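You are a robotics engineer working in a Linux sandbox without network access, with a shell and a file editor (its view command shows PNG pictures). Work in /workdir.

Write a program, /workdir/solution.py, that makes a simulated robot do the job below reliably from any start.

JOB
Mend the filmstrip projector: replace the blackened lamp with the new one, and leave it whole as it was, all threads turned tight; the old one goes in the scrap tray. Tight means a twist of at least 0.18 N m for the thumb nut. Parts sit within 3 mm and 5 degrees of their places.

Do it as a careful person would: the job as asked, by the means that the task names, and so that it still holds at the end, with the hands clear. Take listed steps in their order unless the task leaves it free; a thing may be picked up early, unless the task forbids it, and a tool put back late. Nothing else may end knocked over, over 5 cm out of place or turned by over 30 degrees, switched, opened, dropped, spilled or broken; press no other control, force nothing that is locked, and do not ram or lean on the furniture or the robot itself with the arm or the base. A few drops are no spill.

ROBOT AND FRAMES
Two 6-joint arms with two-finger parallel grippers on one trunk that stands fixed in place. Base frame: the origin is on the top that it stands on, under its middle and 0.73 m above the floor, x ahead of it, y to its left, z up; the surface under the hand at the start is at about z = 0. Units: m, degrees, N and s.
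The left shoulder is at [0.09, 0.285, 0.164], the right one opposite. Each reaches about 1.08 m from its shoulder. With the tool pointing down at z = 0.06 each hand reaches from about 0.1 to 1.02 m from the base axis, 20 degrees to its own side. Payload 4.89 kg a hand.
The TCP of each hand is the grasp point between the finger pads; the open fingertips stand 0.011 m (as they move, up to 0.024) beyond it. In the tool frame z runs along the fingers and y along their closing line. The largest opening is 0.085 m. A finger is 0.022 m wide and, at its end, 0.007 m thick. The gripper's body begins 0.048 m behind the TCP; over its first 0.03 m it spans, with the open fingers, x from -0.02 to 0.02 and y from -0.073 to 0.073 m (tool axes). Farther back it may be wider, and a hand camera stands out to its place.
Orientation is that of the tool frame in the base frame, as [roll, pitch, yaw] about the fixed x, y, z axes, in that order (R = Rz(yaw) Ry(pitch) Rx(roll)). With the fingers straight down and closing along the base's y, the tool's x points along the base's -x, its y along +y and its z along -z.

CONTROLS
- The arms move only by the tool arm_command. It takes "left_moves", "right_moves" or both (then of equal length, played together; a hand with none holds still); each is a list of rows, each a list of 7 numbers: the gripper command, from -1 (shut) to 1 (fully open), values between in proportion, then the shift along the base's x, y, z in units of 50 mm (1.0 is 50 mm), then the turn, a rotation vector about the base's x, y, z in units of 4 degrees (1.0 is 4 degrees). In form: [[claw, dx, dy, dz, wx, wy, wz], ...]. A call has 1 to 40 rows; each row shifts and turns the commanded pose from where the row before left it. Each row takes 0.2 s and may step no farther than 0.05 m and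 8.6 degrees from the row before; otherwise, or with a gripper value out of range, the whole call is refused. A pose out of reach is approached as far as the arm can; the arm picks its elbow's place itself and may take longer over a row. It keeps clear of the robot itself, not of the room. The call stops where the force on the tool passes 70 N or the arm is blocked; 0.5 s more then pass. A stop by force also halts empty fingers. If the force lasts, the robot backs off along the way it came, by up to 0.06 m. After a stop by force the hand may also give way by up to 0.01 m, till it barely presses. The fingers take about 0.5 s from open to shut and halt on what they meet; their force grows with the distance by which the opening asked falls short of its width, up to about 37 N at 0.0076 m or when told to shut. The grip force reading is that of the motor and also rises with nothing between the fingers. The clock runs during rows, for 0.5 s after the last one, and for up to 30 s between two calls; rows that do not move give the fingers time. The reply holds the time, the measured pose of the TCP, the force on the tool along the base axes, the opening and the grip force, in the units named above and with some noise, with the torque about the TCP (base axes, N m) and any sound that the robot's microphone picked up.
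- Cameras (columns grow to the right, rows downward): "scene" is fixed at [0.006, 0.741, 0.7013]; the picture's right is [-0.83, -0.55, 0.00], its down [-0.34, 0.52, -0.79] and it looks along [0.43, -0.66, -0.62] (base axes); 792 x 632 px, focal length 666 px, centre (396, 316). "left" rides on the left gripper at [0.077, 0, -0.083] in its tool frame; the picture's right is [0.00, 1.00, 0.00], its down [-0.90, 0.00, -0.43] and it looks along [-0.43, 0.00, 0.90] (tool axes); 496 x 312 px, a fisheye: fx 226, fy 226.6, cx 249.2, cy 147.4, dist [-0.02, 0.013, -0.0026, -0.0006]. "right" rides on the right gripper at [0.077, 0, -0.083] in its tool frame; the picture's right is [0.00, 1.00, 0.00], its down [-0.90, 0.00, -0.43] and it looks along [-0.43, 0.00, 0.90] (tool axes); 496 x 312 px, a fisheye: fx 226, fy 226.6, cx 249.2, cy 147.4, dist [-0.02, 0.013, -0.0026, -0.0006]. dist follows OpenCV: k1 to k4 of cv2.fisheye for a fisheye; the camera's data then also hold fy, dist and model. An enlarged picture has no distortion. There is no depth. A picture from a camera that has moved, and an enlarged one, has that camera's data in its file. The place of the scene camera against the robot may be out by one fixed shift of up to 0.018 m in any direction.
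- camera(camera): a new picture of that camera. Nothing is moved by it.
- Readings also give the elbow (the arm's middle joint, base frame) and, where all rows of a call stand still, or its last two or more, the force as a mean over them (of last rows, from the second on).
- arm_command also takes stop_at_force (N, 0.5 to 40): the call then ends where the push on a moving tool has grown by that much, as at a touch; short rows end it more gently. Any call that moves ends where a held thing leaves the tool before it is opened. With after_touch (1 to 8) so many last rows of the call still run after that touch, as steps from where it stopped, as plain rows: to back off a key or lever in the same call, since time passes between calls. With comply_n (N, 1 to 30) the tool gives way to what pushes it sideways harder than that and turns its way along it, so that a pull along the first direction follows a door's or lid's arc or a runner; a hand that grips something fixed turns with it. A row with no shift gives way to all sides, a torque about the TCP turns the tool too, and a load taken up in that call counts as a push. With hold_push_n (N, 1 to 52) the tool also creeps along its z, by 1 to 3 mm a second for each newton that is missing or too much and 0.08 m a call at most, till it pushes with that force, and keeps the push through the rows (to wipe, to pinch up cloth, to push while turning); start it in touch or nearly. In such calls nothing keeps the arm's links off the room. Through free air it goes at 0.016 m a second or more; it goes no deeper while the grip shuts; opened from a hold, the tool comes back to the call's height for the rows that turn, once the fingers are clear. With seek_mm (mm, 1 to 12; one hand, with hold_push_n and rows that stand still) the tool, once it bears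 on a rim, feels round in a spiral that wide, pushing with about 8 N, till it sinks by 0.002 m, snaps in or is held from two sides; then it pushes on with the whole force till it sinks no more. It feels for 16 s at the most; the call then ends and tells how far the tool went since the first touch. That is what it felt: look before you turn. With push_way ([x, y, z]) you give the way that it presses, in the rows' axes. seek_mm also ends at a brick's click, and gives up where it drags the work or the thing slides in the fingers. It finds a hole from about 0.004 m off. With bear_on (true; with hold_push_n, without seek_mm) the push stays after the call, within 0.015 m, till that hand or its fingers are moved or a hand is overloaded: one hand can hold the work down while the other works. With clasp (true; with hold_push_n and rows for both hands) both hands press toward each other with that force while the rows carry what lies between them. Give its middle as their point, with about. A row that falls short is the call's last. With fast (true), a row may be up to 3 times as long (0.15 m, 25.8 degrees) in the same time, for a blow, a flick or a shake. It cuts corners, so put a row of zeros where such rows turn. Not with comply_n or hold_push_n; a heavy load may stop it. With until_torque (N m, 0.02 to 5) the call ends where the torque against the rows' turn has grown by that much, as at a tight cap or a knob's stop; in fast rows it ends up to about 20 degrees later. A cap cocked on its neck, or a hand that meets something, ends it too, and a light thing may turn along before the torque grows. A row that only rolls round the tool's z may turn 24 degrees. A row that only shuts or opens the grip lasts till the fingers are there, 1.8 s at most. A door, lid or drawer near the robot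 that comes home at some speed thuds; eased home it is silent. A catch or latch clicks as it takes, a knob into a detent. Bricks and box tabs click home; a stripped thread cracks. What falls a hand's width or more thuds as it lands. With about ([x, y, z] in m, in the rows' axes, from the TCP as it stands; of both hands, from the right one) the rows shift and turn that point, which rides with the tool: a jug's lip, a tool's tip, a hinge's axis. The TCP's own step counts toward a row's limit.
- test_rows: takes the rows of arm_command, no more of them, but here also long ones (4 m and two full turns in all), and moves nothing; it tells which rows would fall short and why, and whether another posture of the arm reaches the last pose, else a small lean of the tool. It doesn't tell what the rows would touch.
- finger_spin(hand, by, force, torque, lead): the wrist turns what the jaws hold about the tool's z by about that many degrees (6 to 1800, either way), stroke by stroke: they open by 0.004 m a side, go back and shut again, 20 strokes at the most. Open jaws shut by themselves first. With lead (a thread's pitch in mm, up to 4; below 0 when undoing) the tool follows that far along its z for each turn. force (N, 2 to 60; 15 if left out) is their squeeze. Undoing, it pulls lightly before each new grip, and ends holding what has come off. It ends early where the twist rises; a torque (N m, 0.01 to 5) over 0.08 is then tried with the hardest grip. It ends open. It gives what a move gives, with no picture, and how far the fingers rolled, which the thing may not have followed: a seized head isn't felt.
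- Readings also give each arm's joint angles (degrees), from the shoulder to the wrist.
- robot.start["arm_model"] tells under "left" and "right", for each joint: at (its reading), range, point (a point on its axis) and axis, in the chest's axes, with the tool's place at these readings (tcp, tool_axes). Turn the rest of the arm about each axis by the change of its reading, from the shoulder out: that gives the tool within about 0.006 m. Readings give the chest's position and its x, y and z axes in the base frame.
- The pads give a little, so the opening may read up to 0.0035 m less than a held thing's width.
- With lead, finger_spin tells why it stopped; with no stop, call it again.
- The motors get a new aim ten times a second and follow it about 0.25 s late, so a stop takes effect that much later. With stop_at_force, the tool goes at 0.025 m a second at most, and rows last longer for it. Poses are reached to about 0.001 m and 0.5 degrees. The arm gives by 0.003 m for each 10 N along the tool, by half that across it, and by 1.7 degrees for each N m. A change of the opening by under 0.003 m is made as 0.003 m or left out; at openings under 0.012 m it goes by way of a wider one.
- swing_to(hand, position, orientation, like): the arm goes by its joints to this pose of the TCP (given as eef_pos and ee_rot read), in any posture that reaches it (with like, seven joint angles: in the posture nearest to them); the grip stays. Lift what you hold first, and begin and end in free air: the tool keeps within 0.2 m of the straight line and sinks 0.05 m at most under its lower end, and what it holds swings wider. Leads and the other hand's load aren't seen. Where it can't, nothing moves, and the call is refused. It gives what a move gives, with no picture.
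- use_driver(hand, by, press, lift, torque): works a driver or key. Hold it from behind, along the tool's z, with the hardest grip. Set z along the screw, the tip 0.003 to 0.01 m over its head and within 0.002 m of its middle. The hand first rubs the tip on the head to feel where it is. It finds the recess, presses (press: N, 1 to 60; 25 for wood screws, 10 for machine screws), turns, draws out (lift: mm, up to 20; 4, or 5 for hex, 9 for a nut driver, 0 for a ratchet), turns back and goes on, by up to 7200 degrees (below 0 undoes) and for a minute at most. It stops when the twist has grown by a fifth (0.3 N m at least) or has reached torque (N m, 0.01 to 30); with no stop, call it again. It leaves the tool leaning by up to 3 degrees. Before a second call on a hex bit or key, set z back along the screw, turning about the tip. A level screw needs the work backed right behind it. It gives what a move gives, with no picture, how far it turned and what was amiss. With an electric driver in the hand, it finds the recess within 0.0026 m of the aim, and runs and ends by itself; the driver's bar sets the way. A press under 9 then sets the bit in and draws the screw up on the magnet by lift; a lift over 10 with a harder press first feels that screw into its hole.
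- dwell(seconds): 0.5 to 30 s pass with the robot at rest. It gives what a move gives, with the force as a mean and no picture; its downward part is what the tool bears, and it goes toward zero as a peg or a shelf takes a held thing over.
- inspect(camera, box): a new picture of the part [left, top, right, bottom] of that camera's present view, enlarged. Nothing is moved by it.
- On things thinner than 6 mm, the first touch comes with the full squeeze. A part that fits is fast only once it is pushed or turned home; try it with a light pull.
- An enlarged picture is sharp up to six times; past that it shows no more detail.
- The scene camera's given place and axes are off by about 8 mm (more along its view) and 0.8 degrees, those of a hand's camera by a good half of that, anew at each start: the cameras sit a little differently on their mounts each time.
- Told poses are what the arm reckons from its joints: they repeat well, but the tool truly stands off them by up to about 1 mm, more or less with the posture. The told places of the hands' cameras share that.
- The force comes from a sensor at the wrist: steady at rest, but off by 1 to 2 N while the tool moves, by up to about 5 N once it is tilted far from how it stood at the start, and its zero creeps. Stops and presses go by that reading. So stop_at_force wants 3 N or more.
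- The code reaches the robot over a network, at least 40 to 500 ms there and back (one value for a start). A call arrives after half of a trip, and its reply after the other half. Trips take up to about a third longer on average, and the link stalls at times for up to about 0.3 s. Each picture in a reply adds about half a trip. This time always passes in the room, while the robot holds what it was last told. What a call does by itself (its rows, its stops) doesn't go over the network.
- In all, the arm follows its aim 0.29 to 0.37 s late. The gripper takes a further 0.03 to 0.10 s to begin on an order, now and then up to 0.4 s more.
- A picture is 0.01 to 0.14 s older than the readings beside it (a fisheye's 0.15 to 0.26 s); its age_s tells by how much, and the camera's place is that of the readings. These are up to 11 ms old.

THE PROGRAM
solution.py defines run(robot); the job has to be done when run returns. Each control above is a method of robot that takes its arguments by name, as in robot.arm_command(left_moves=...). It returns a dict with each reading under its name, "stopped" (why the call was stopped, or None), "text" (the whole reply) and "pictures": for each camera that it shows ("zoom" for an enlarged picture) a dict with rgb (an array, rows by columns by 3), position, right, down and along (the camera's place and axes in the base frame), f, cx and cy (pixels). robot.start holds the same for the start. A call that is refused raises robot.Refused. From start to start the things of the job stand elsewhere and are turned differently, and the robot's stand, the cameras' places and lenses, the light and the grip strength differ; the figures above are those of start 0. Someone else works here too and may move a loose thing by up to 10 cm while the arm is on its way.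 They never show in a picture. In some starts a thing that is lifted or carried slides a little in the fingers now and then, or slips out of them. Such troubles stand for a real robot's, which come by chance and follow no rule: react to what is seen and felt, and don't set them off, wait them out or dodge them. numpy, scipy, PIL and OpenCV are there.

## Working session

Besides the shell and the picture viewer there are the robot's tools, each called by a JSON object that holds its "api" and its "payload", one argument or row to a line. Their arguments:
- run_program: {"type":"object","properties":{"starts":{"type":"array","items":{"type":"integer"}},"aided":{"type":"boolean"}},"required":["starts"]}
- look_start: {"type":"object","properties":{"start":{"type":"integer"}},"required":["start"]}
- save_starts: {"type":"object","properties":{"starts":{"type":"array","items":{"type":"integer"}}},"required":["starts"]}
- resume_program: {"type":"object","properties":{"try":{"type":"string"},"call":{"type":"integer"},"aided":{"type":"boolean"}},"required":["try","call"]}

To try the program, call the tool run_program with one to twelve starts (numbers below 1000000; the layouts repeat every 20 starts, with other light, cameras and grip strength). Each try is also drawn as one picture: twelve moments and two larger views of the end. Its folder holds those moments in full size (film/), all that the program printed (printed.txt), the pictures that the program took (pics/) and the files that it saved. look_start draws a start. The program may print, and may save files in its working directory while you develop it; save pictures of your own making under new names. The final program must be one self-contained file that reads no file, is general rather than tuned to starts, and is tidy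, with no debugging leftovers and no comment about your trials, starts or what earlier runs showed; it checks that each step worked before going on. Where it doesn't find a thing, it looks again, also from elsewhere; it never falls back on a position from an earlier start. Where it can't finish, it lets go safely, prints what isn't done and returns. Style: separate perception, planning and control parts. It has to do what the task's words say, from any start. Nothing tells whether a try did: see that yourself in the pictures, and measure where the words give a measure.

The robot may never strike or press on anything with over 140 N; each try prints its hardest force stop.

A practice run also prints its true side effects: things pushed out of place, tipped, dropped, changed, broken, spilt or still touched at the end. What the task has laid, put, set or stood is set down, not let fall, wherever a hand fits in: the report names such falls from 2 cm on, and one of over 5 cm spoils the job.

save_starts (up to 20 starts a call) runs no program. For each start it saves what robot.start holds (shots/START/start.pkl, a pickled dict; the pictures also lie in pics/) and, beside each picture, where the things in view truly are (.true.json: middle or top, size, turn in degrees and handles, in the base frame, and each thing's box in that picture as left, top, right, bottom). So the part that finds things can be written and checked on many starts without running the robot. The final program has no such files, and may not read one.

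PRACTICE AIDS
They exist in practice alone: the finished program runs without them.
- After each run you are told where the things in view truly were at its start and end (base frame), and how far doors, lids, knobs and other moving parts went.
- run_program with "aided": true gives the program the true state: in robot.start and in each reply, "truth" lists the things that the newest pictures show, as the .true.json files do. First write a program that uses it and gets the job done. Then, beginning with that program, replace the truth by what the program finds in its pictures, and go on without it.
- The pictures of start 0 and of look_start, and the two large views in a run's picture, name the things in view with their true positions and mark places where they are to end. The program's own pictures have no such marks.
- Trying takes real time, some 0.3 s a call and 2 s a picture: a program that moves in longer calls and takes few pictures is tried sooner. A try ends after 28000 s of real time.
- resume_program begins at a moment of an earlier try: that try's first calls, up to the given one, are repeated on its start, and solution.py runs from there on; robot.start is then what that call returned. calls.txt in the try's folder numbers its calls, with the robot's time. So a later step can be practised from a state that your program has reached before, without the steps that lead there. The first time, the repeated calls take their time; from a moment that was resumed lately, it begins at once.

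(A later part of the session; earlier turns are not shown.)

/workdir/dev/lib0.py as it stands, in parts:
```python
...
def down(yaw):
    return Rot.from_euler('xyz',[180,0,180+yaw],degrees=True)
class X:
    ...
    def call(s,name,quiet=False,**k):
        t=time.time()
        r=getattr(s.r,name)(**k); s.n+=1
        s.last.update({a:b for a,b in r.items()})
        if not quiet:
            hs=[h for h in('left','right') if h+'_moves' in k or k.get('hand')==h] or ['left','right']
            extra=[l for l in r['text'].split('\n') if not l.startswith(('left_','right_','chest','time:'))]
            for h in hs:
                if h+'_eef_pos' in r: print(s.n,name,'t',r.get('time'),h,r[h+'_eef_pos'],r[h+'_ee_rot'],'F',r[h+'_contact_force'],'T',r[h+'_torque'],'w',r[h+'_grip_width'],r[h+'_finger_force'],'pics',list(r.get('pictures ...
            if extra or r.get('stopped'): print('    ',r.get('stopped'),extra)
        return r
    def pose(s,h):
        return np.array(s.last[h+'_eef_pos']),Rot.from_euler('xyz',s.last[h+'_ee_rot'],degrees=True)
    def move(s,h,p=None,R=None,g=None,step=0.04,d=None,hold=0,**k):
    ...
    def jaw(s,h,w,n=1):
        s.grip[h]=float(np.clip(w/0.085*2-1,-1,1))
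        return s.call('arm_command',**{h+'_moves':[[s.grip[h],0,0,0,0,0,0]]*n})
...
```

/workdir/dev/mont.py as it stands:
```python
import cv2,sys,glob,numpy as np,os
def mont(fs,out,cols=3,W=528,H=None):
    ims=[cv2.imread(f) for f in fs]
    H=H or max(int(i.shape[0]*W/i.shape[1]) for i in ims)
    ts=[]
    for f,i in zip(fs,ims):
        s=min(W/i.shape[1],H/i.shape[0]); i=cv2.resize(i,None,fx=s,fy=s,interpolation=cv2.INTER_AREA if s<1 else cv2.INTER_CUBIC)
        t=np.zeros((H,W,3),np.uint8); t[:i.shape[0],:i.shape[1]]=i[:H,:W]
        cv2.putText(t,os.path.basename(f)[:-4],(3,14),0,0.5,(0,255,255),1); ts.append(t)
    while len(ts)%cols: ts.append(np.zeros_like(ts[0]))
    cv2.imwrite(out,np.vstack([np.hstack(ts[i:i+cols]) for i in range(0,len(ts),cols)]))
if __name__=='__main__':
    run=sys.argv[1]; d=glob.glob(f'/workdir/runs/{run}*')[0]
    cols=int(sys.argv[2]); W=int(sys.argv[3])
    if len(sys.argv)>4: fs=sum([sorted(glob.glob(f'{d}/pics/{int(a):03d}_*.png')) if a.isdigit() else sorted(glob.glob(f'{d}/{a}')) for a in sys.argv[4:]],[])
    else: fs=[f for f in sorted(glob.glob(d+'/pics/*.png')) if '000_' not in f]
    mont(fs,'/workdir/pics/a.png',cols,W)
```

{"api": "resume_program", "payload": {
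  "try": "003_start2",
  "call": 12,
  "aided": true
}}

```text
start 2: the program ran to its end; ended at 204 s after 4 calls; force stops 0; side effects: pj nut0 is still touched; picture: runs/004_start2/film.png
truly, at the start (base frame, m): filmstrip projector middle [0.33, 0.065, 0.075], turned -90.0 degrees; lamp hood middle [0.33, 0.12, 0.082], turned -90.0 degrees; new lamp middle [0.292, -0.143, 0.023], turned 153.0 degrees; thumb nut middle [0.288, 0.12, 0.141], turned -90.0 degrees; thumb nut middle [0.372, 0.12, 0.141], turned -90.0 degrees; scrap tray top [0.44, -0.173, 0.004], turned -61.0 degrees; projector leaflet middle [0.576, 0.149, 0.133], turned -98.0 degrees; scrap tray middle [0.44, -0.173, 0.011], turned -61.0 degrees; lamp holder middle [0.294, -0.185, 0.011], turned -113.0 degrees
truly, at the end (base frame, m): filmstrip projector middle [0.33, 0.065, 0.075], turned -90.0 degrees; lamp hood middle [0.329, 0.12, 0.082], turned -90.0 degrees; new lamp middle [0.292, -0.143, 0.023], turned 153.0 degrees; thumb nut middle [0.288, 0.12, 0.153], turned 29.0 degrees; thumb nut middle [0.371, 0.12, 0.141], turned -90.0 degrees; scrap tray top [0.44, -0.173, 0.004], turned -61.0 degrees; projector leaflet middle [0.576, 0.149, 0.133], turned -98.0 degrees; scrap tray middle [0.44, -0.173, 0.011], turned -61.0 degrees; lamp holder middle [0.294, -0.185, 0.011], turned -113.0 degrees
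1 finger_spin t 171.7 left [0.2878, 0.1197, 0.163] [-179.8, 0.0, -60.6] F [0.2, 0.1, 0.0] T [-0.03, 0.03, 0.0] w 0.0403 0.1 pics []
     None ['fingers rolled: -720.0', 'strokes: 5']
   T [0.288, 0.12, 0.146] 28.0 0 [0.139, 0.153]
   T [0.372, 0.12, 0.141] -90.0 0 [0.134, 0.148]
3 finger_spin t 203.7 left [0.2877, 0.1197, 0.1695] [179.7, 0.0, -60.5] F [-0.6, -0.5, -0.6] T [0.06, -0.09, 0.0] w 0.027 35.6 pics []
     it has come off its thread and is still held ['fingers rolled: -360.0', 'strokes: 3', 'stopped: it has come off its thread and is still held']
   T [0.288, 0.12, 0.153] 29.0 0 [0.146, 0.16]
   T [0.371, 0.12, 0.141] -90.0 0 [0.134, 0.148]
```

```bash
cd /workdir && cat >> dev/lib0.py <<'EOF'
    def snap(s,name,c,box=None):
        r=s.call('camera',quiet=True,camera=c) if box is None else s.call('inspect',quiet=True,camera=c,box=box)
        p=list(r['pictures'].values())[0]
        import cv2
        cv2.imwrite(f'{s.n:03d}_{name}.png',p['rgb'][:,:,::-1])
        pickle.dump((p,{k:v for k,v in s.last.items() if k!='pictures'}),open(f'{s.n:03d}_{name}.pkl','wb'))
        return r
    def tr(s,r,*names):
        for t in r.get('truth',[]):
            if not names or any(n in t['name'] for n in names): print('   T',{k:v for k,v in t.items() if k!='box'})
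EOF
cat > dev/e3.py <<'EOF'
SB=[320,320,540,550]
def run(robot):
    x=X(robot)
    h='left'; x.grip[h]=-1
    x.move(h,d=[0,0,0.03],step=0.01)
    x.snap('nutheld',h,[190,120,310,240]); x.snap('sc','scene',SB)
    x.move(h,[0.2,0.25,0.2],down(0))
    x.move(h,[0.2,0.25,0.035])
    x.move(h,[0.2,0.25,0.018],stop_at_force=4,step=0.004)
    x.jaw(h,0.045)
    x.move(h,[0.2,0.25,0.2])
    x.move(h,[0.372,0.12,0.2])
    x.move(h,[0.372,0.12,0.160],step=0.01)
    for i in range(6):
        r=x.call('finger_spin',hand=h,by=-1800,force=30,lead=-1.0)
        if r[h+'_grip_width']<0.03: break
    x.grip[h]=-1
    x.move(h,d=[0,0,0.03],step=0.01)
    x.move(h,[0.2,0.31,0.2],down(0))
    x.move(h,[0.2,0.31,0.035])
    x.move(h,[0.2,0.31,0.018],stop_at_force=4,step=0.004)
    x.jaw(h,0.045)
    x.move(h,[0.2,0.31,0.2])
    x.move(h,[0.33,0.12,0.22],g=1)
    x.snap('hood',h,[170,60,330,220]); x.tr(x.snap('sc','scene',SB))
    x.move(h,[0.33,0.12,0.135],step=0.01)
    x.jaw(h,0.0)
    x.snap('hoodheld',h)
    x.move(h,d=[0,0,0.03],step=0.005)
    x.move(h,d=[0,0,0.11],step=0.01)
    x.tr(x.snap('sc','scene',SB))
    x.move(h,[0.36,0.30,0.27])
    x.move(h,[0.36,0.30,0.115])
    x.move(h,[0.36,0.30,0.095],stop_at_force=4,step=0.004)
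    x.jaw(h,0.085)
    x.move(h,[0.36,0.30,0.25])
    x.tr(x.snap('sc','scene',SB))
    x.move(h,[0.33,0.12,0.22],g=1)
    x.tr(x.snap('open',h,[170,60,330,220]))
EOF
cat dev/lib0.py dev/e3.py > solution.py
```

```text
(no output)
```

{"api": "resume_program", "payload": {
  "try": "004_start2",
  "call": 16,
  "aided": true
}}

```text
start 2: the program ran to its end; ended at 488 s after 37 calls; force stops 0; side effects: none; picture: runs/005_start2/film.png
truly, at the start (base frame, m): filmstrip projector middle [0.33, 0.065, 0.075], turned -90.0 degrees; lamp hood middle [0.33, 0.12, 0.082], turned -90.0 degrees; new lamp middle [0.292, -0.143, 0.023], turned 153.0 degrees; thumb nut middle [0.288, 0.12, 0.141], turned -90.0 degrees; thumb nut middle [0.372, 0.12, 0.141], turned -90.0 degrees; scrap tray top [0.44, -0.173, 0.004], turned -61.0 degrees; projector leaflet middle [0.576, 0.149, 0.133], turned -98.0 degrees; scrap tray middle [0.44, -0.173, 0.011], turned -61.0 degrees; lamp holder middle [0.294, -0.185, 0.011], turned -113.0 degrees
truly, at the end (base frame, m): filmstrip projector middle [0.33, 0.065, 0.075], turned -90.0 degrees; lamp chimney middle [0.33, 0.12, 0.074], turned -90.0 degrees; brass clamp bar middle [0.33, 0.12, 0.12], turned -90.0 degrees; lamp hood middle [0.361, 0.3, 0.052], turned -90.0 degrees; new lamp middle [0.292, -0.143, 0.023], turned 153.0 degrees; thumb nut middle [0.252, 0.071, 0.007], turned 86.0 degrees; thumb nut middle [0.2, 0.31, 0.007], turned -140.0 degrees; blackened lamp middle [0.33, 0.12, 0.073], turned -90.0 degrees; scrap tray top [0.44, -0.173, 0.004], turned -61.0 degrees; projector leaflet middle [0.576, 0.149, 0.133], turned -98.0 degrees; scrap tray middle [0.44, -0.173, 0.011],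 turned -61.0 degrees; lamp holder middle [0.294, -0.185, 0.011], turned -113.0 degrees
'projector leaflet', 'centre': [0.576, 0.149, 0.133], 'size': [0.42, 0.193, 0.265], 'yaw': -98.0, 'tilt': 0, 'foot_top_z': [0.0, 0.265]}
   T {'name': 'scrap tray', 'centre': [0.44, -0.173, 0.011], 'size': [0.11, 0.09, 0.022], 'yaw': -61.0, 'tilt': 0, 'foot_top_z': [0.0, 0.022]}
   T {'name': 'checked cloth', 'centre': [0.329, 0.577, 0.022], 'corners': [[0.429, 0.56, 0.006], [0.278, 0.693, 0.028], [0.192, 0.629, 0.001], [0.297, 0.488, 0.001]], 'top_z': 0.069, 'own_corners': [[0.297, 0.488, 0.001], [0.413, 0.552, 0.001], [0.427, 0.58, 0.001], [0.192, 0.629, 0.001]], 'lies_open': 0.28}
   T {'name': 'lamp holder', 'centre': [0.294, -0.185, 0.011], 'size': [0.08, 0.08, 0.022], 'yaw': -113.0, 'tilt': 0, 'foot_top_z': [0.0, 0.022]}
36 arm_command t 487.7 left [0.3295, 0.1195, 0.2191] [179.9, 0.0, -179.9] F [0.5, -0.3, -0.3] T [0.02, 0.08, 0.0] w 0.0851 0.0 pics []
     None ["left joints allow a turn about the tool's z of: [200.0, -140.0]"]
   T {'name': 'filmstrip projector', 'centre': [0.33, 0.065, 0.075], 'size': [0.2, 0.125, 0.15], 'yaw': -90.0, 'tilt': 0, 'foot_top_z': [0.0, 0.15]}
   T {'name': 'lamp chimney', 'centre': [0.33, 0.12, 0.074], 'size': [0.044, 0.044, 0.075], 'yaw': -90.0, 'tilt': 0, 'foot_top_z': [0.036, 0.111]}
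   T {'name': 'brass clamp bar', 'centre': [0.33, 0.12, 0.12], 'size': [0.022, 0.1, 0.017], 'yaw': -90.0, 'tilt': 0, 'foot_top_z': [0.112, 0.129]}
   T {'name': 'lamp hood', 'centre': [0.361, 0.3, 0.052], 'size': [0.058, 0.11, 0.104], 'yaw': -90.0, 'tilt': 0, 'foot_top_z': [0.0, 0.104]}
   T {'name': 'new lamp', 'centre': [0.292, -0.143, 0.023], 'size': [0.025, 0.025, 0.062], 'yaw': 153.0, 'tilt': 90, 'foot_top_z': [0.01, 0.035]}
   T {'name': 'thumb nut', 'centre': [0.252, 0.071, 0.007], 'size': [0.027, 0.027, 0.014], 'yaw': 86.0, 'tilt': 180, 'foot_top_z': [0.0, 0.014]}
   T {'name': 'thumb nut', 'centre': [0.2, 0.31, 0.007], 'size': [0.027, 0.027, 0.014], 'yaw': -140.0, 'tilt': 0, 'foot_top_z': [0.0, 0.014]}
   T {'name': 'scrap tray', 'top': [0.44, -0.173, 0.004], 'size': [0.1, 0.08], 'yaw': -61.0}
   T {'name': 'projector leaflet', 'centre': [0.576, 0.149, 0.133], 'size': [0.42, 0.193, 0.265], 'yaw': -98.0, 'tilt': 0, 'foot_top_z': [0.0, 0.265]}
   T {'name': 'scrap tray', 'centre': [0.44, -0.173, 0.011], 'size': [0.11, 0.09, 0.022], 'yaw': -61.0, 'tilt': 0, 'foot_top_z': [0.0, 0.022]}
   T {'name': 'lamp holder', 'centre': [0.294, -0.185, 0.011], 'size': [0.08, 0.08, 0.022], 'yaw': -113.0, 'tilt': 0, 'foot_top_z': [0.0, 0.022]}
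```

```bash
cd /workdir; grep -v "^   T\|joints allow" runs/005_start2/printed.txt | cut -c1-220; ls runs/005_start2; python3 dev/mont.py 005 4 400 '*.png'
```

```text
1 arm_command t 205.2 left [0.2876, 0.1199, 0.1994] [179.7, 0.0, -60.5] F [-0.4, -0.2, -0.2] T [0.04, -0.06, 0.0] w 0.027 35.5 pics []
4 arm_command t 209.4 left [0.2003, 0.2504, 0.1993] [180.0, 0.1, -179.9] F [-0.1, -0.8, -0.7] T [0.11, -0.02, 0.0] w 0.027 35.6 pics []
5 arm_command t 210.9 left [0.2, 0.2499, 0.098] [180.0, 0.2, -179.8] F [0.1, -0.4, 0.4] T [0.07, 0.0, 0.02] w 0.027 35.8 pics []
6 arm_command t 211.9 left [0.2, 0.2499, 0.098] [180.0, 0.1, -179.8] F [0.1, -0.6, 0.5] T [0.09, 0.02, 0.02] w 0.027 35.5 pics []
7 arm_command t 213.0 left [0.2, 0.2499, 0.098] [180.0, 0.1, -179.8] F [0.0, -0.4, 0.7] T [0.07, 0.0, 0.02] w 0.0456 0.1 pics []
8 arm_command t 214.4 left [0.2, 0.2498, 0.1995] [180.0, 0.2, -179.8] F [-0.4, 0.3, -0.2] T [-0.04, -0.04, 0.0] w 0.0456 0.1 pics []
9 arm_command t 216.3 left [0.3725, 0.1201, 0.1995] [179.8, -0.1, -179.8] F [-0.5, -0.2, 0.2] T [0.02, -0.07, 0.01] w 0.0456 0.0 pics []
10 arm_command t 217.8 left [0.3725, 0.1201, 0.1606] [-180.0, 0.1, -179.8] F [-0.2, 0.0, 0.5] T [0.02, -0.02, 0.01] w 0.0456 0.1 pics []
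11 finger_spin t 284.3 left [0.3714, 0.1203, 0.1625] [-179.5, -0.1, -49.4] F [0.1, -0.5, 0.2] T [0.06, 0.02, -0.01] w 0.0407 0.0 pics []
     None ['fingers rolled: -850.0', 'strokes: 6']
12 finger_spin t 361.7 left [0.3716, 0.1195, 0.1652] [-179.8, 0.1, -59.3] F [0.1, -0.3, -0.4] T [0.05, 0.01, 0.01] w 0.0407 0.0 pics []
     None ['fingers rolled: -890.0', 'strokes: 6']
13 finger_spin t 433.4 left [0.3719, 0.1193, 0.1667] [179.1, 0.2, -162.2] F [0.0, -0.6, 0.4] T [0.06, -0.01, 0.0] w 0.0407 0.0 pics []
     None ['fingers rolled: -617.0', 'strokes: 6']
14 finger_spin t 456.3 left [0.3722, 0.1191, 0.1721] [-179.5, 0.8, -52.3] F [0.2, -0.4, -0.7] T [0.05, 0.03, 0.0] w 0.027 35.9 pics []
     it has come off its thread and is still held ['fingers rolled: -290.0', 'strokes: 3', 'stopped: it has come off its thread and is still held']
15 arm_command t 457.6 left [0.3721, 0.1194, 0.2022] [-179.5, 0.8, -52.3] F [-0.8, 0.1, -0.7] T [-0.02, -0.11, -0.01] w 0.027 36.3 pics []
16 arm_command t 461.8 left [0.1991, 0.3094, 0.2005] [-179.9, 0.1, -180.0] F [0.1, -0.7, -0.7] T [0.09, 0.01, 0.0] w 0.027 36.0 pics []
17 arm_command t 462.9 left [0.1997, 0.3097, 0.1594] [-179.9, 0.1, -179.9] F [0.2, -0.5, 0.5] T [0.06, 0.04, 0.0] w 0.027 35.7 pics []
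18 arm_command t 463.9 left [0.1997, 0.3097, 0.1595] [-179.9, 0.1, -179.9] F [0.2, -0.6, 0.4] T [0.06, 0.04, 0.01] w 0.027 35.6 pics []
19 arm_command t 465.0 left [0.1997, 0.3097, 0.1594] [-179.9, 0.1, -179.9] F [0.2, -0.3, 0.8] T [0.02, 0.05, 0.01] w 0.0456 0.0 pics []
20 arm_command t 466.2 left [0.2, 0.3098, 0.1995] [-179.9, 0.1, -179.9] F [-0.6, -0.8, 0.4] T [0.09, -0.09, -0.01] w 0.0456 0.1 pics []
21 arm_command t 468.3 left [0.3305, 0.12, 0.2197] [-179.9, 0.0, -179.9] F [0.2, 0.0, 0.6] T [0.0, 0.03, -0.02] w 0.0851 0.0 pics []
24 arm_command t 471.2 left [0.329, 0.1207, 0.1351] [-179.8, 0.0, -179.9] F [0.4, 0.8, 0.3] T [-0.11, 0.06, 0.01] w 0.0851 0.0 pics []
25 arm_command t 473.0 left [0.3291, 0.1202, 0.1358] [-179.9, 0.0, -180.0] F [0.0, -0.2, 0.3] T [0.09, 0.08, 0.02] w 0.0581 35.7 pics []
27 arm_command t 475.1 left [0.3291, 0.1207, 0.1654] [-179.9, 0.1, -179.9] F [-0.1, -0.3, -2.4] T [0.05, -0.01, -0.01] w 0.0581 35.8 pics []
28 arm_command t 478.0 left [0.3288, 0.1207, 0.2752] [-179.9, 0.0, -179.9] F [-0.6, -0.5, -2.2] T [0.07, -0.08, 0.0] w 0.0581 36.0 pics []
30 arm_command t 479.9 left [0.3602, 0.2996, 0.2701] [-179.9, 0.0, -179.9] F [0.3, -0.1, -1.5] T [0.03, 0.05, 0.0] w 0.0581 35.7 pics []
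31 arm_command t 481.5 left [0.3595, 0.3003, 0.1151] [-179.9, 0.1, -179.9] F [0.1, -0.6, -1.7] T [0.08, 0.01, 0.01] w 0.0581 35.6 pics []
32 arm_command t 483.1 left [0.3603, 0.3, 0.1059] [-179.9, 0.0, -179.9] F [-0.2, -0.1, -1.7] T [0.01, -0.02, 0.01] w 0.0581 35.3 pics []
33 arm_command t 484.2 left [0.3603, 0.3, 0.1059] [-179.9, 0.1, -179.9] F [-0.3, 0.1, 0.3] T [-0.02, -0.04, 0.0] w 0.0851 0.1 pics []
34 arm_command t 485.8 left [0.36, 0.2999, 0.2502] [-179.9, 0.2, -179.9] F [0.0, -0.3, 0.2] T [0.04, -0.01, 0.0] w 0.0851 0.0 pics []
36 arm_command t 487.7 left [0.3295, 0.1195, 0.2191] [179.9, 0.0, -179.9] F [0.5, -0.3, -0.3] T [0.02, 0.08, 0.0] w 0.0851 0.0 pics []
002_nutheld.pkl
002_nutheld.png
003_sc.pkl
003_sc.png
022_hood.pkl
022_hood.png
023_sc.pkl
023_sc.png
026_hoodheld.pkl
026_hoodheld.png
029_sc.pkl
029_sc.png
035_sc.pkl
035_sc.png
037_open.pkl
037_open.png
calls.txt
film
film.png
pics
printed.txt
solution.py
```

View /workdir/pics/a.png

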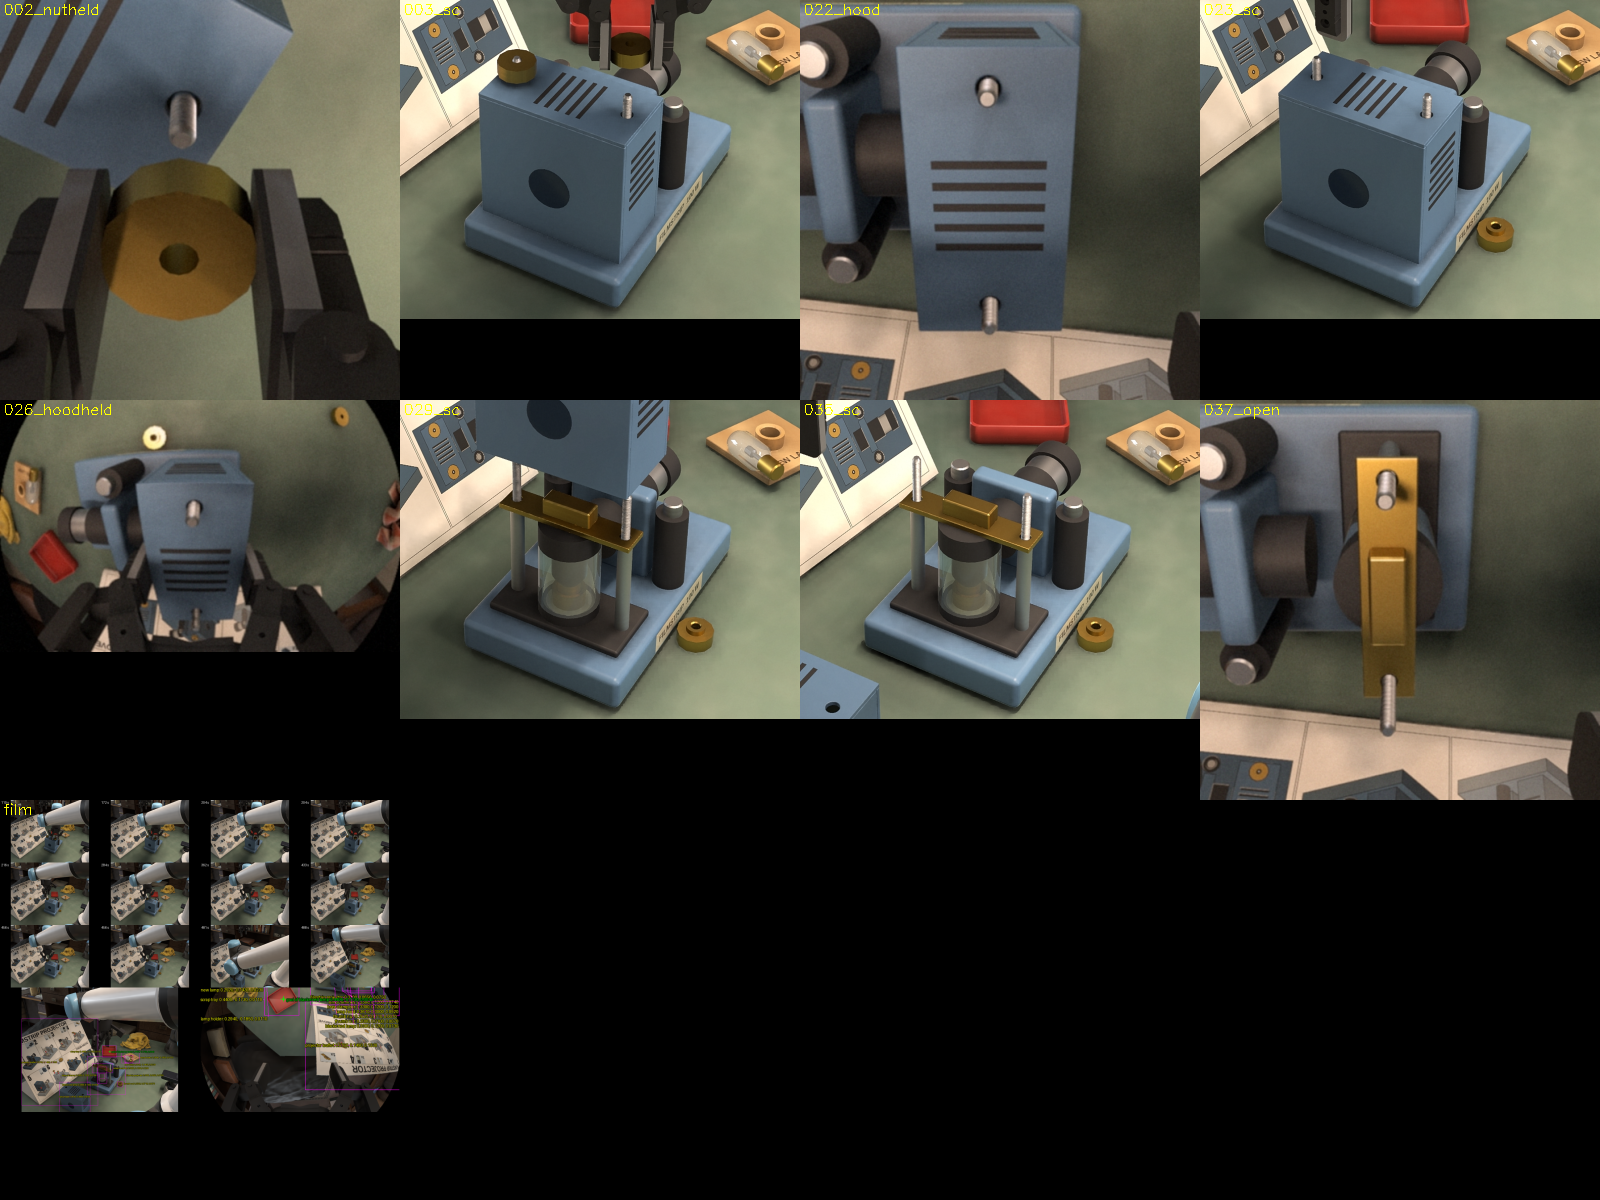

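```bash
cd /workdir && tail -3 runs/005_start2/calls.txt; python3 -c "
import pickle
p,l=pickle.load(open('runs/005_start2/037_open.pkl','rb'))
print({k:(v.shape if k=='rgb' else v) for k,v in p.items()}); print(l['left_eef_pos'],l['left_ee_rot'])
"
sed -i "s/if not l.startswith(('left_','right_','chest','time:'))/if not l.startswith(('left_','right_','chest','time:','left joints allow','right joints allow'))/" dev/lib0.py
cat > dev/e4.py <<'EOF'
SB=[350,340,510,500]
def run(robot):
    x=X(robot)
    h='left'; x.grip[h]=1
    p,R=x.pose(h)
    for tgt in ([0.2,0.25,0.02],[0.25,0.25,0.02],[0.3,0.3,0.02],[0.18,0.15,0.02],[0.14,0.05,0.02],[0.18,-0.2,0.02],[0.3,-0.28,0.02],[0.45,-0.2,0.02]):
        d1=np.array([tgt[0],tgt[1],p[2]])-p; d2=np.array([0,0,tgt[2]-p[2]])
        r=robot.test_rows(left_moves=[[1,*map(float,d1/0.05),0,0,0],[1,*map(float,d2/0.05),0,0,0]])
        print(tgt,{k:v for k,v in r.items() if k!='truth'})
    x.move(h,[0.33,0.12,0.19],down(0),g=0.0)
    x.snap('bar',h,[180,80,320,220])
    x.move(h,[0.33,0.12,0.142],step=0.01)
    x.jaw(h,0.0)
    x.snap('barheld',h,[150,100,350,300])
    x.move(h,d=[0,0,0.045],step=0.005)
    x.tr(x.snap('sc','scene',SB),'bar')
    x.snap('barheld',h,[150,100,350,300])
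    x.move(h,[0.19,0.12,0.19])
    x.move(h,[0.19,0.12,0.04])
    x.move(h,[0.19,0.12,0.025],stop_at_force=4,step=0.004)
    x.jaw(h,0.04)
    x.move(h,[0.19,0.12,0.10])
    x.tr(x.snap('bar',h,[170,70,330,230]),'bar')
    x.move(h,[0.19,0.12,0.2])
    x.move(h,[0.33,0.12,0.2],g=0.6)
    x.snap('chim',h,[180,80,320,220]); x.snap('sc','scene',SB)
    x.move(h,[0.33,0.12,0.115],step=0.01)
    x.jaw(h,0.0)
    x.snap('chimheld',h,[150,100,350,300])
    x.move(h,d=[0,0,0.08],step=0.005)
    x.tr(x.snap('sc','scene',SB),'chim','black')
    x.move(h,d=[0,0,0.05])
    x.snap('chimheld',h,[150,60,350,260])
    x.move(h,[0.17,0.02,0.245])
    x.move(h,[0.17,0.02,0.09])
    x.move(h,[0.17,0.02,0.07],stop_at_force=4,step=0.004)
    x.jaw(h,0.07)
    x.move(h,[0.17,0.02,0.15])
    x.tr(x.snap('chim',h,[170,70,330,230]),'chim')
    x.move(h,[0.17,0.02,0.2])
    x.move(h,[0.33,0.12,0.18],g=0.1)
    x.snap('lamp',h,[180,70,320,210]); x.snap('sc','scene',SB)
    x.move(h,[0.33,0.12,0.10],step=0.01)
    x.jaw(h,0.0)
    x.snap('lampheld',h,[170,100,330,260])
    for i in range(5): x.move(h,d=[0,0,0.003],step=0.003,hold=2)
    x.tr(x.snap('sc','scene',SB),'chim','black')
EOF
cat dev/lib0.py dev/e4.py > solution.py
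```

```text
51 485.9 s inspect
52 487.7 s arm_command
53 487.8 s inspect
{'position': array([0.2525, 0.1199, 0.3027]), 'right': array([ 1.9e-03,  1.0e+00, -1.0e-04]), 'down': array([ 0.9023, -0.0017,  0.4311]), 'along': array([ 0.4311, -0.001 , -0.9023]), 'f': 631.9, 'cx': 245.1, 'cy': 272.9, 'age_s': 0.219, 'rgb': (496, 496, 3)}
[0.3295, 0.1195, 0.2191] [179.9, 0.0, -179.9]
```

{"api": "resume_program", "payload": {
  "try": "005_start2",
  "call": 53,
  "aided": true
}}

```text
start 2: the program ran to its end; ended at 539 s after 52 calls; force stops 0; side effects: pj blown is still touched; picture: runs/006_start2/film.png
truly, at the start (base frame, m): filmstrip projector middle [0.33, 0.065, 0.075], turned -90.0 degrees; lamp hood middle [0.33, 0.12, 0.082], turned -90.0 degrees; new lamp middle [0.292, -0.143, 0.023], turned 153.0 degrees; thumb nut middle [0.288, 0.12, 0.141], turned -90.0 degrees; thumb nut middle [0.372, 0.12, 0.141], turned -90.0 degrees; scrap tray top [0.44, -0.173, 0.004], turned -61.0 degrees; projector leaflet middle [0.576, 0.149, 0.133], turned -98.0 degrees; scrap tray middle [0.44, -0.173, 0.011], turned -61.0 degrees; lamp holder middle [0.294, -0.185, 0.011], turned -113.0 degrees
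truly, at the end (base frame, m): filmstrip projector middle [0.33, 0.065, 0.075], turned -90.0 degrees; lamp chimney middle [0.171, 0.02, 0.038], turned -90.0 degrees; brass clamp bar middle [0.19, 0.12, 0.009], turned -90.0 degrees; lamp hood middle [0.361, 0.3, 0.052], turned -90.0 degrees; new lamp middle [0.292, -0.143, 0.023], turned 153.0 degrees; thumb nut middle [0.252, 0.071, 0.007], turned 86.0 degrees; thumb nut middle [0.2, 0.31, 0.007], turned -140.0 degrees; blackened lamp middle [0.329, 0.12, 0.088], turned -90.0 degrees; scrap tray top [0.44, -0.173, 0.004], turned -61.0 degrees; projector leaflet middle [0.576, 0.149, 0.133], turned -98.0 degrees; lamp holder middle [0.294, -0.185, 0.011], turned -113.0 degrees; scrap tray middle [0.44, -0.173, 0.011], turned -61.0 degrees
 -0.3, -0.8] T [0.05, 0.12, -0.01] w 0.0441 35.5 pics []
27 arm_command t 521.0 left [0.1701, 0.0199, 0.09] [-179.8, 0.1, -179.9] F [-0.1, -0.3, -0.4] T [0.04, -0.01, 0.02] w 0.0441 36.1 pics []
28 arm_command t 522.7 left [0.1701, 0.0197, 0.0796] [-179.9, 0.0, -179.9] F [-0.2, -0.7, 0.5] T [0.03, -0.06, 0.01] w 0.0441 36.0 pics []
     stopped in row 5 (left hand): the force on the tool changed by as much as was asked; the commanded pose now lies on the row's line, as far along as the tool got ["stopped in row 5 (left hand): the force on the tool changed by as much as was asked; the commanded pose now lies on the row's line, as far along as the tool got"]
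29 arm_command t 523.8 left [0.1701, 0.0197, 0.0796] [-179.9, 0.0, -179.9] F [-0.3, -0.4, 0.1] T [0.02, -0.03, 0.01] w 0.0699 0.1 pics []
30 arm_command t 525.0 left [0.1713, 0.0203, 0.1504] [-179.8, 0.1, -179.9] F [0.3, -0.2, 0.1] T [0.0, 0.05, 0.01] w 0.0699 0.0 pics []
   T {'name': 'lamp chimney', 'centre': [0.171, 0.02, 0.038], 'size': [0.044, 0.044, 0.075], 'yaw': -90.0, 'tilt': 0, 'foot_top_z': [0.0, 0.075]}
32 arm_command t 526.3 left [0.1698, 0.0202, 0.1996] [-179.8, 0.1, -179.9] F [-0.3, 0.2, 0.2] T [-0.04, -0.04, -0.01] w 0.0699 0.0 pics []
33 arm_command t 528.0 left [0.3297, 0.1201, 0.1801] [-179.7, -0.1, -179.9] F [-0.2, -0.6, -0.5] T [0.06, -0.03, -0.01] w 0.0471 0.0 pics []
36 arm_command t 531.0 left [0.3298, 0.1206, 0.1009] [-179.8, 0.1, -179.9] F [-0.2, 2.2, 2.2] T [0.04, -0.02, 0.04] w 0.0467 0.0 pics []
37 arm_command t 532.1 left [0.3289, 0.1198, 0.0997] [-179.7, 0.1, -179.9] F [0.3, -0.3, 1.2] T [0.02, 0.07, 0.01] w 0.0247 36.2 pics []
     None ['heard: pop']
39 arm_command t 533.6 left [0.329, 0.1201, 0.1027] [-179.7, 0.1, -179.9] F [-0.3, 0.0, -0.1] T [-0.01, -0.04, 0.0] w 0.0247 35.9 pics []
40 arm_command t 535.0 left [0.3289, 0.1201, 0.1057] [-179.7, 0.1, -179.9] F [-0.2, -0.1, 0.0] T [0.02, -0.03, 0.01] w 0.0247 36.0 pics []
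41 arm_command t 536.3 left [0.3287, 0.12, 0.1088] [-179.7, 0.1, -179.9] F [0.0, -0.3, -0.5] T [0.04, 0.0, 0.0] w 0.0247 35.9 pics []
42 arm_command t 537.6 left [0.3286, 0.1201, 0.1115] [-179.7, 0.1, -179.9] F [-0.1, 0.3, 0.2] T [-0.05, -0.01, 0.01] w 0.0247 35.8 pics []
43 arm_command t 539.0 left [0.3287, 0.12, 0.1146] [-179.8, 0.1, -179.9] F [-0.1, -0.4, -0.3] T [0.05, -0.01, 0.0] w 0.0247 35.5 pics []
   T {'name': 'blackened lamp', 'centre': [0.329, 0.12, 0.088], 'size': [0.025, 0.025, 0.062], 'yaw': -90.0, 'tilt': 0, 'foot_top_z': [0.057, 0.119]}
```

```bash
cd /workdir && head -32 runs/006_start2/printed.txt | cut -c1-420; python3 dev/mont.py 006 4 400 '0*.png'
```

```text
[0.2, 0.25, 0.02] {'stopped': None, 'text': "left hand would fall short: row 2 (row 2: the arm would meet the robot's body; short by 0.079 m and 0.0 degrees; no clear posture reaches the last pose from here; it does with the tool turned by [0.0, 15.0, 0.0] degrees about the base axes)", 'left hand would fall short': "row 2 (row 2: the arm would meet the robot's body; short by 0.079 m and 0.0 degrees; no clear posture
[0.25, 0.25, 0.02] {'stopped': None, 'text': 'every row is in reach', 'every row is in reach': '', 'pictures': {}}
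[0.3, 0.3, 0.02] {'stopped': None, 'text': 'every row is in reach', 'every row is in reach': '', 'pictures': {}}
[0.18, 0.15, 0.02] {'stopped': None, 'text': 'every row is in reach', 'every row is in reach': '', 'pictures': {}}
[0.14, 0.05, 0.02] {'stopped': None, 'text': 'every row is in reach', 'every row is in reach': '', 'pictures': {}}
[0.18, -0.2, 0.02] {'stopped': None, 'text': 'every row is in reach', 'every row is in reach': '', 'pictures': {}}
[0.3, -0.28, 0.02] {'stopped': None, 'text': 'every row is in reach', 'every row is in reach': '', 'pictures': {}}
[0.45, -0.2, 0.02] {'stopped': None, 'text': 'left hand would fall short: row 1, 2 (row 1: the arm would meet the other arm; short by 0.105 m and 0.0 degrees; another posture of the arm reaches the last pose)', 'left hand would fall short': 'row 1, 2 (row 1: the arm would meet the other arm; short by 0.105 m and 0.0 degrees; another posture of the arm reaches the last pose)', 'pictures': {}}
1 arm_command t 490.4 left [0.3298, 0.1205, 0.1904] [-179.9, 0.0, -179.9] F [0.2, -0.4, -0.4] T [0.06, 0.02, 0.01] w 0.0429 0.0 pics []
3 arm_command t 492.3 left [0.3302, 0.1202, 0.1419] [-179.9, 0.0, -179.9] F [-0.1, -0.9, 0.9] T [0.11, 0.0, 0.01] w 0.0429 0.1 pics []
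4 arm_command t 493.7 left [0.3302, 0.1202, 0.142] [-179.9, 0.0, -179.9] F [-0.1, -0.7, 0.8] T [0.08, -0.01, 0.0] w 0.0141 35.8 pics []
6 arm_command t 496.4 left [0.3301, 0.1202, 0.1867] [-179.9, 0.0, -179.9] F [0.6, -0.9, -1.0] T [0.1, 0.08, 0.0] w 0.0141 35.9 pics []
   T {'name': 'brass clamp bar', 'centre': [0.33, 0.12, 0.165], 'size': [0.022, 0.1, 0.017], 'yaw': -90.0, 'tilt': 0, 'foot_top_z': [0.156, 0.173]}
9 arm_command t 498.3 left [0.19, 0.1199, 0.1907] [-179.8, 0.1, -179.9] F [0.5, -0.5, -0.6] T [0.06, 0.07, -0.01] w 0.0141 35.4 pics []
10 arm_command t 499.9 left [0.1906, 0.1198, 0.0393] [-179.8, 0.0, -179.9] F [-0.5, -0.5, -0.3] T [0.06, -0.07, -0.01] w 0.0141 35.7 pics []
11 arm_command t 501.5 left [0.1903, 0.1195, 0.0301] [-179.8, 0.1, -180.0] F [0.1, 0.6, 1.9] T [-0.02, 0.0, -0.03] w 0.0141 36.1 pics []
     stopped in row 4 (left hand): the force on the tool changed by as much as was asked; the commanded pose now lies on the row's line, as far along as the tool got ["stopped in row 4 (left hand): the force on the tool changed by as much as was asked; the commanded pose now lies on the row's line, as far along as the tool got"]
12 arm_command t 503.0 left [0.1902, 0.1195, 0.0301] [-179.9, 0.0, -179.9] F [0.1, -0.2, 0.4] T [0.02, 0.02, -0.03] w 0.0403 0.1 pics []
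13 arm_command t 504.2 left [0.1894, 0.1206, 0.0995] [-179.8, 0.1, -179.9] F [0.0, -0.1, -0.1] T [0.0, -0.01, -0.02] w 0.0403 0.0 pics []
   T {'name': 'brass clamp bar', 'centre': [0.19, 0.12, 0.009], 'size': [0.022, 0.1, 0.017], 'yaw': -90.0, 'tilt': 0, 'foot_top_z': [0.0, 0.017]}
15 arm_command t 505.7 left [0.1903, 0.1202, 0.2005] [-179.8, 0.1, -179.9] F [0.2, -0.3, 0.0] T [0.03, 0.01, -0.01] w 0.0403 0.1 pics []
16 arm_command t 507.3 left [0.3308, 0.1193, 0.1999] [-179.8, -0.1, 180.0] F [-0.3, -0.8, -0.2] T [0.1, -0.06, -0.01] w 0.0684 0.1 pics []
19 arm_command t 510.2 left [0.3293, 0.1202, 0.1153] [-179.9, 0.0, -179.9] F [0.0, -0.7, 0.5] T [0.1, 0.02, 0.0] w 0.0684 0.1 pics []
20 arm_command t 512.0 left [0.3293, 0.1202, 0.1158] [-179.9, 0.1, -179.9] F [-0.3, -0.8, 0.7] T [0.11, -0.05, 0.0] w 0.0441 35.8 pics []
22 arm_command t 516.1 left [0.3291, 0.1205, 0.1954] [-179.9, 0.1, -179.9] F [0.1, -0.4, 0.3] T [0.05, 0.02, 0.0] w 0.0441 35.7 pics []
   T {'name': 'lamp chimney', 'centre': [0.329, 0.121, 0.153], 'size': [0.044, 0.044, 0.075], 'yaw': -90.0, 'tilt': 0, 'foot_top_z': [0.116, 0.191]}
   T {'name': 'blackened lamp', 'centre': [0.33, 0.12, 0.073], 'size': [0.025, 0.025, 0.062], 'yaw': -90.0, 'tilt': 0, 'foot_top_z': [0.042, 0.104]}
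24 arm_command t 517.4 left [0.3288, 0.1204, 0.2455] [-179.9, 0.0, -179.9] F [0.5, -0.1, -0.7] T [0.01, 0.06, 0.01] w 0.0441 35.9 pics []
26 arm_command t 519.5 left [0.1698, 0.0198, 0.2451] [-179.8, 0.0, -179.9] F [0.7, -0.3, -0.8] T [0.05, 0.12, -0.01] w 0.0441 35.5 pics []
27 arm_command t 521.0 left [0.1701, 0.0199, 0.09] [-179.8, 0.1, -179.9] F [-0.1, -0.3, -0.4] T [0.04, -0.01, 0.02] w 0.0441 36.1 pics []
28 arm_command t 522.7 left [0.1701, 0.0197, 0.0796] [-179.9, 0.0, -179.9] F [-0.2, -0.7, 0.5] T [0.03, -0.06, 0.01] w 0.0441 36.0 pics []
     stopped in row 5 (left hand): the force on the tool changed by as much as was asked; the commanded pose now lies on the row's line, as far along as the tool got ["stopped in row 5 (left hand): the force on the tool changed by as much as was asked; the commanded pose now lies on the row's line, as far along as the tool got"]
```

View /workdir/pics/a.png

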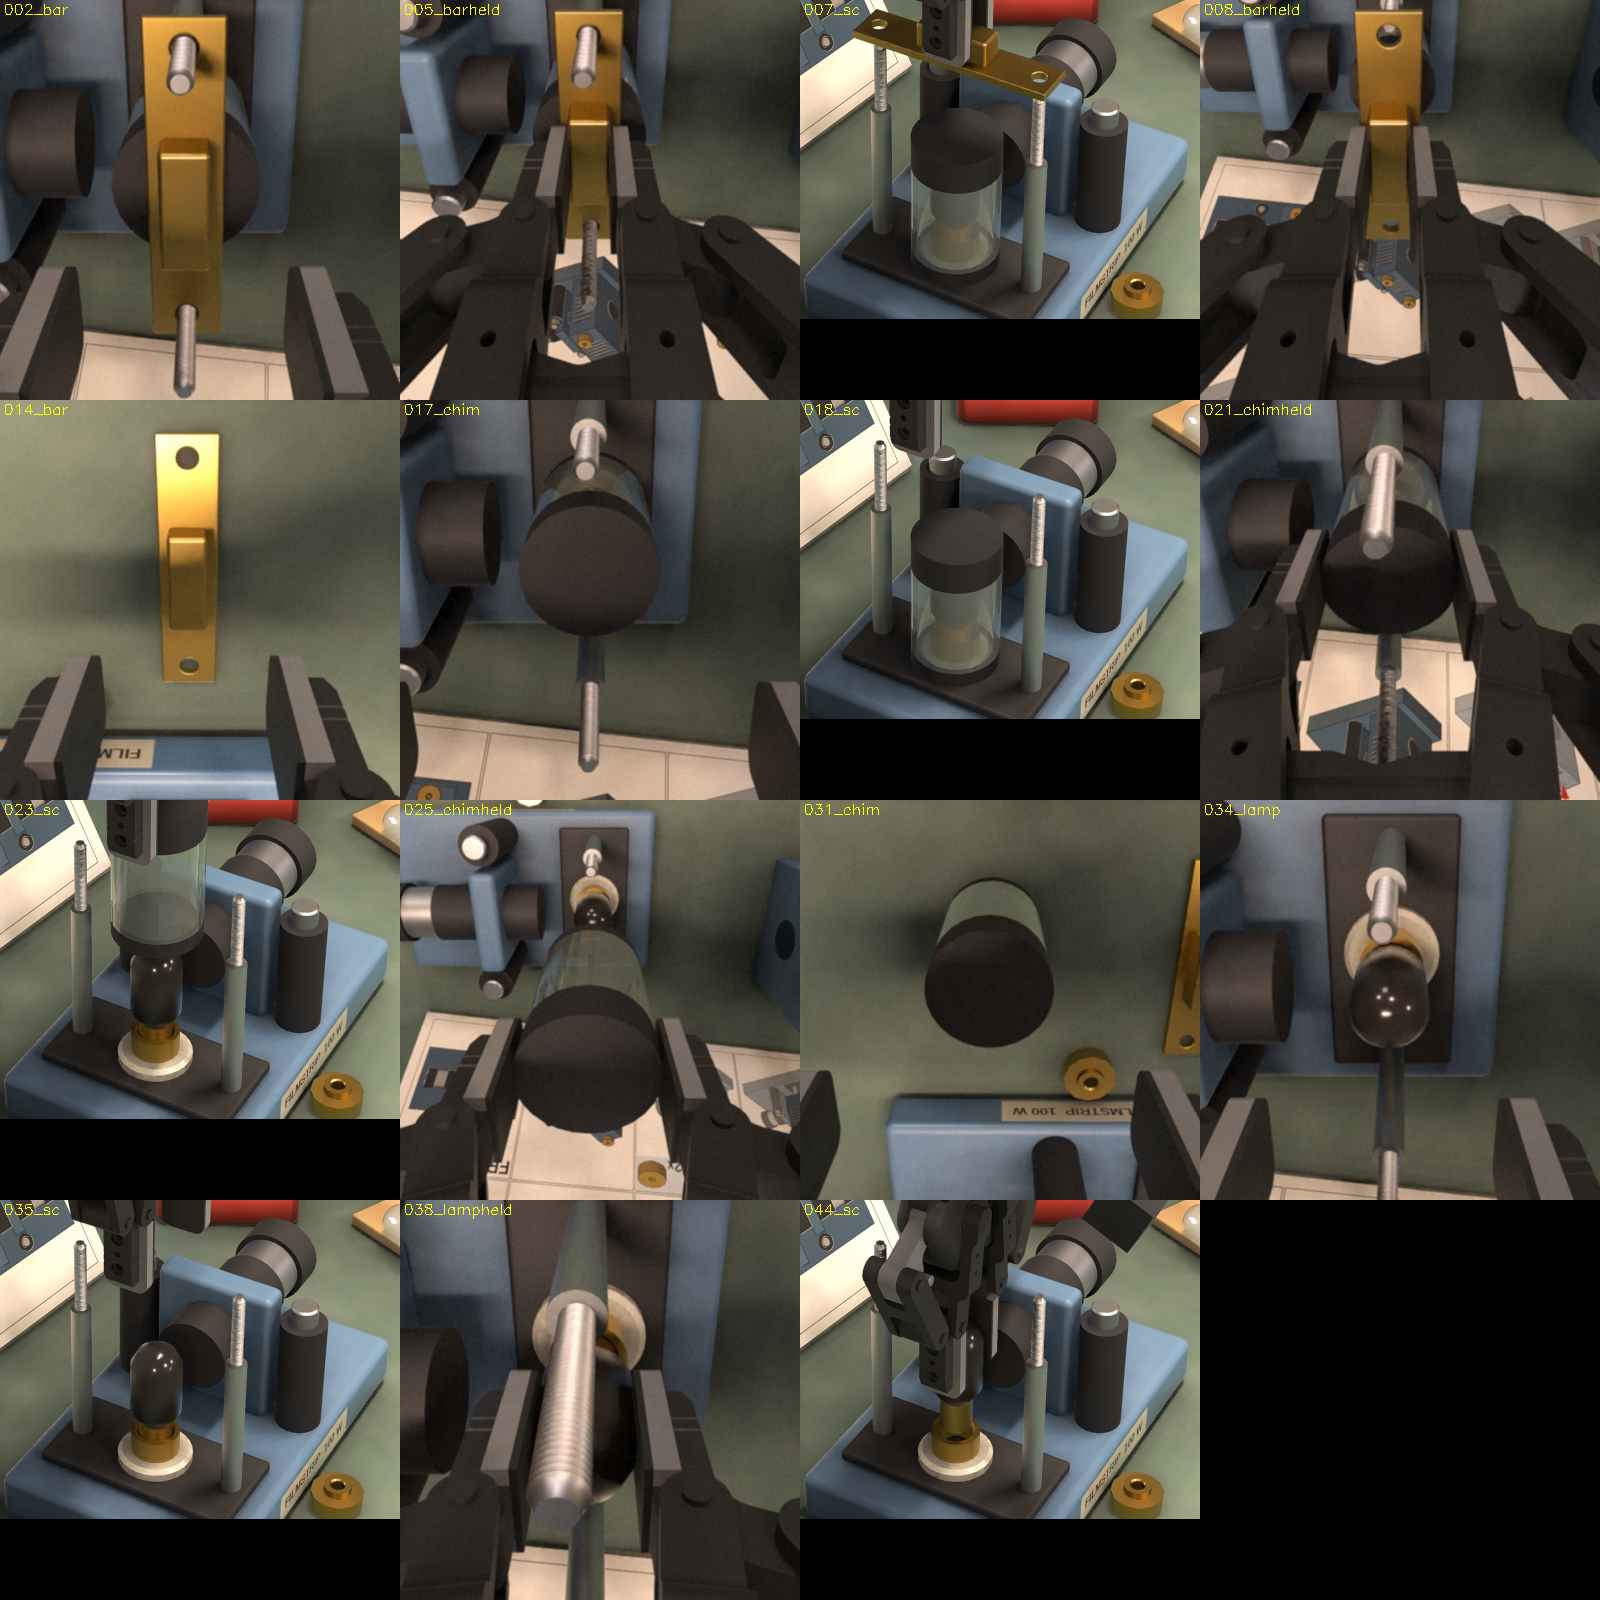

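```bash
cd /workdir && tail -1 runs/006_start2/calls.txt; cat > dev/e5.py <<'EOF'
SB=[400,390,470,470]
def run(robot):
    x=X(robot)
    h='left'; x.grip[h]=-1
    x.move(h,d=[0,0,0.008])
    x.snap('sc','scene',SB)
    x.move(h,[0.330,0.12,0.112])
    for i in range(11):
        r=x.move(h,d=[0,0,-0.0017],hold=2)
        if r[h+'_contact_force'][2]>40: break
    x.tr(x.snap('sc','scene',SB),'black')
    for i in range(12):
        r=x.move(h,d=[0,0,0.002],hold=2)
    x.tr(x.snap('sc','scene',SB),'black')
EOF
cat dev/lib0.py dev/e5.py > solution.py
```

```text
105 539.1 s inspect
```

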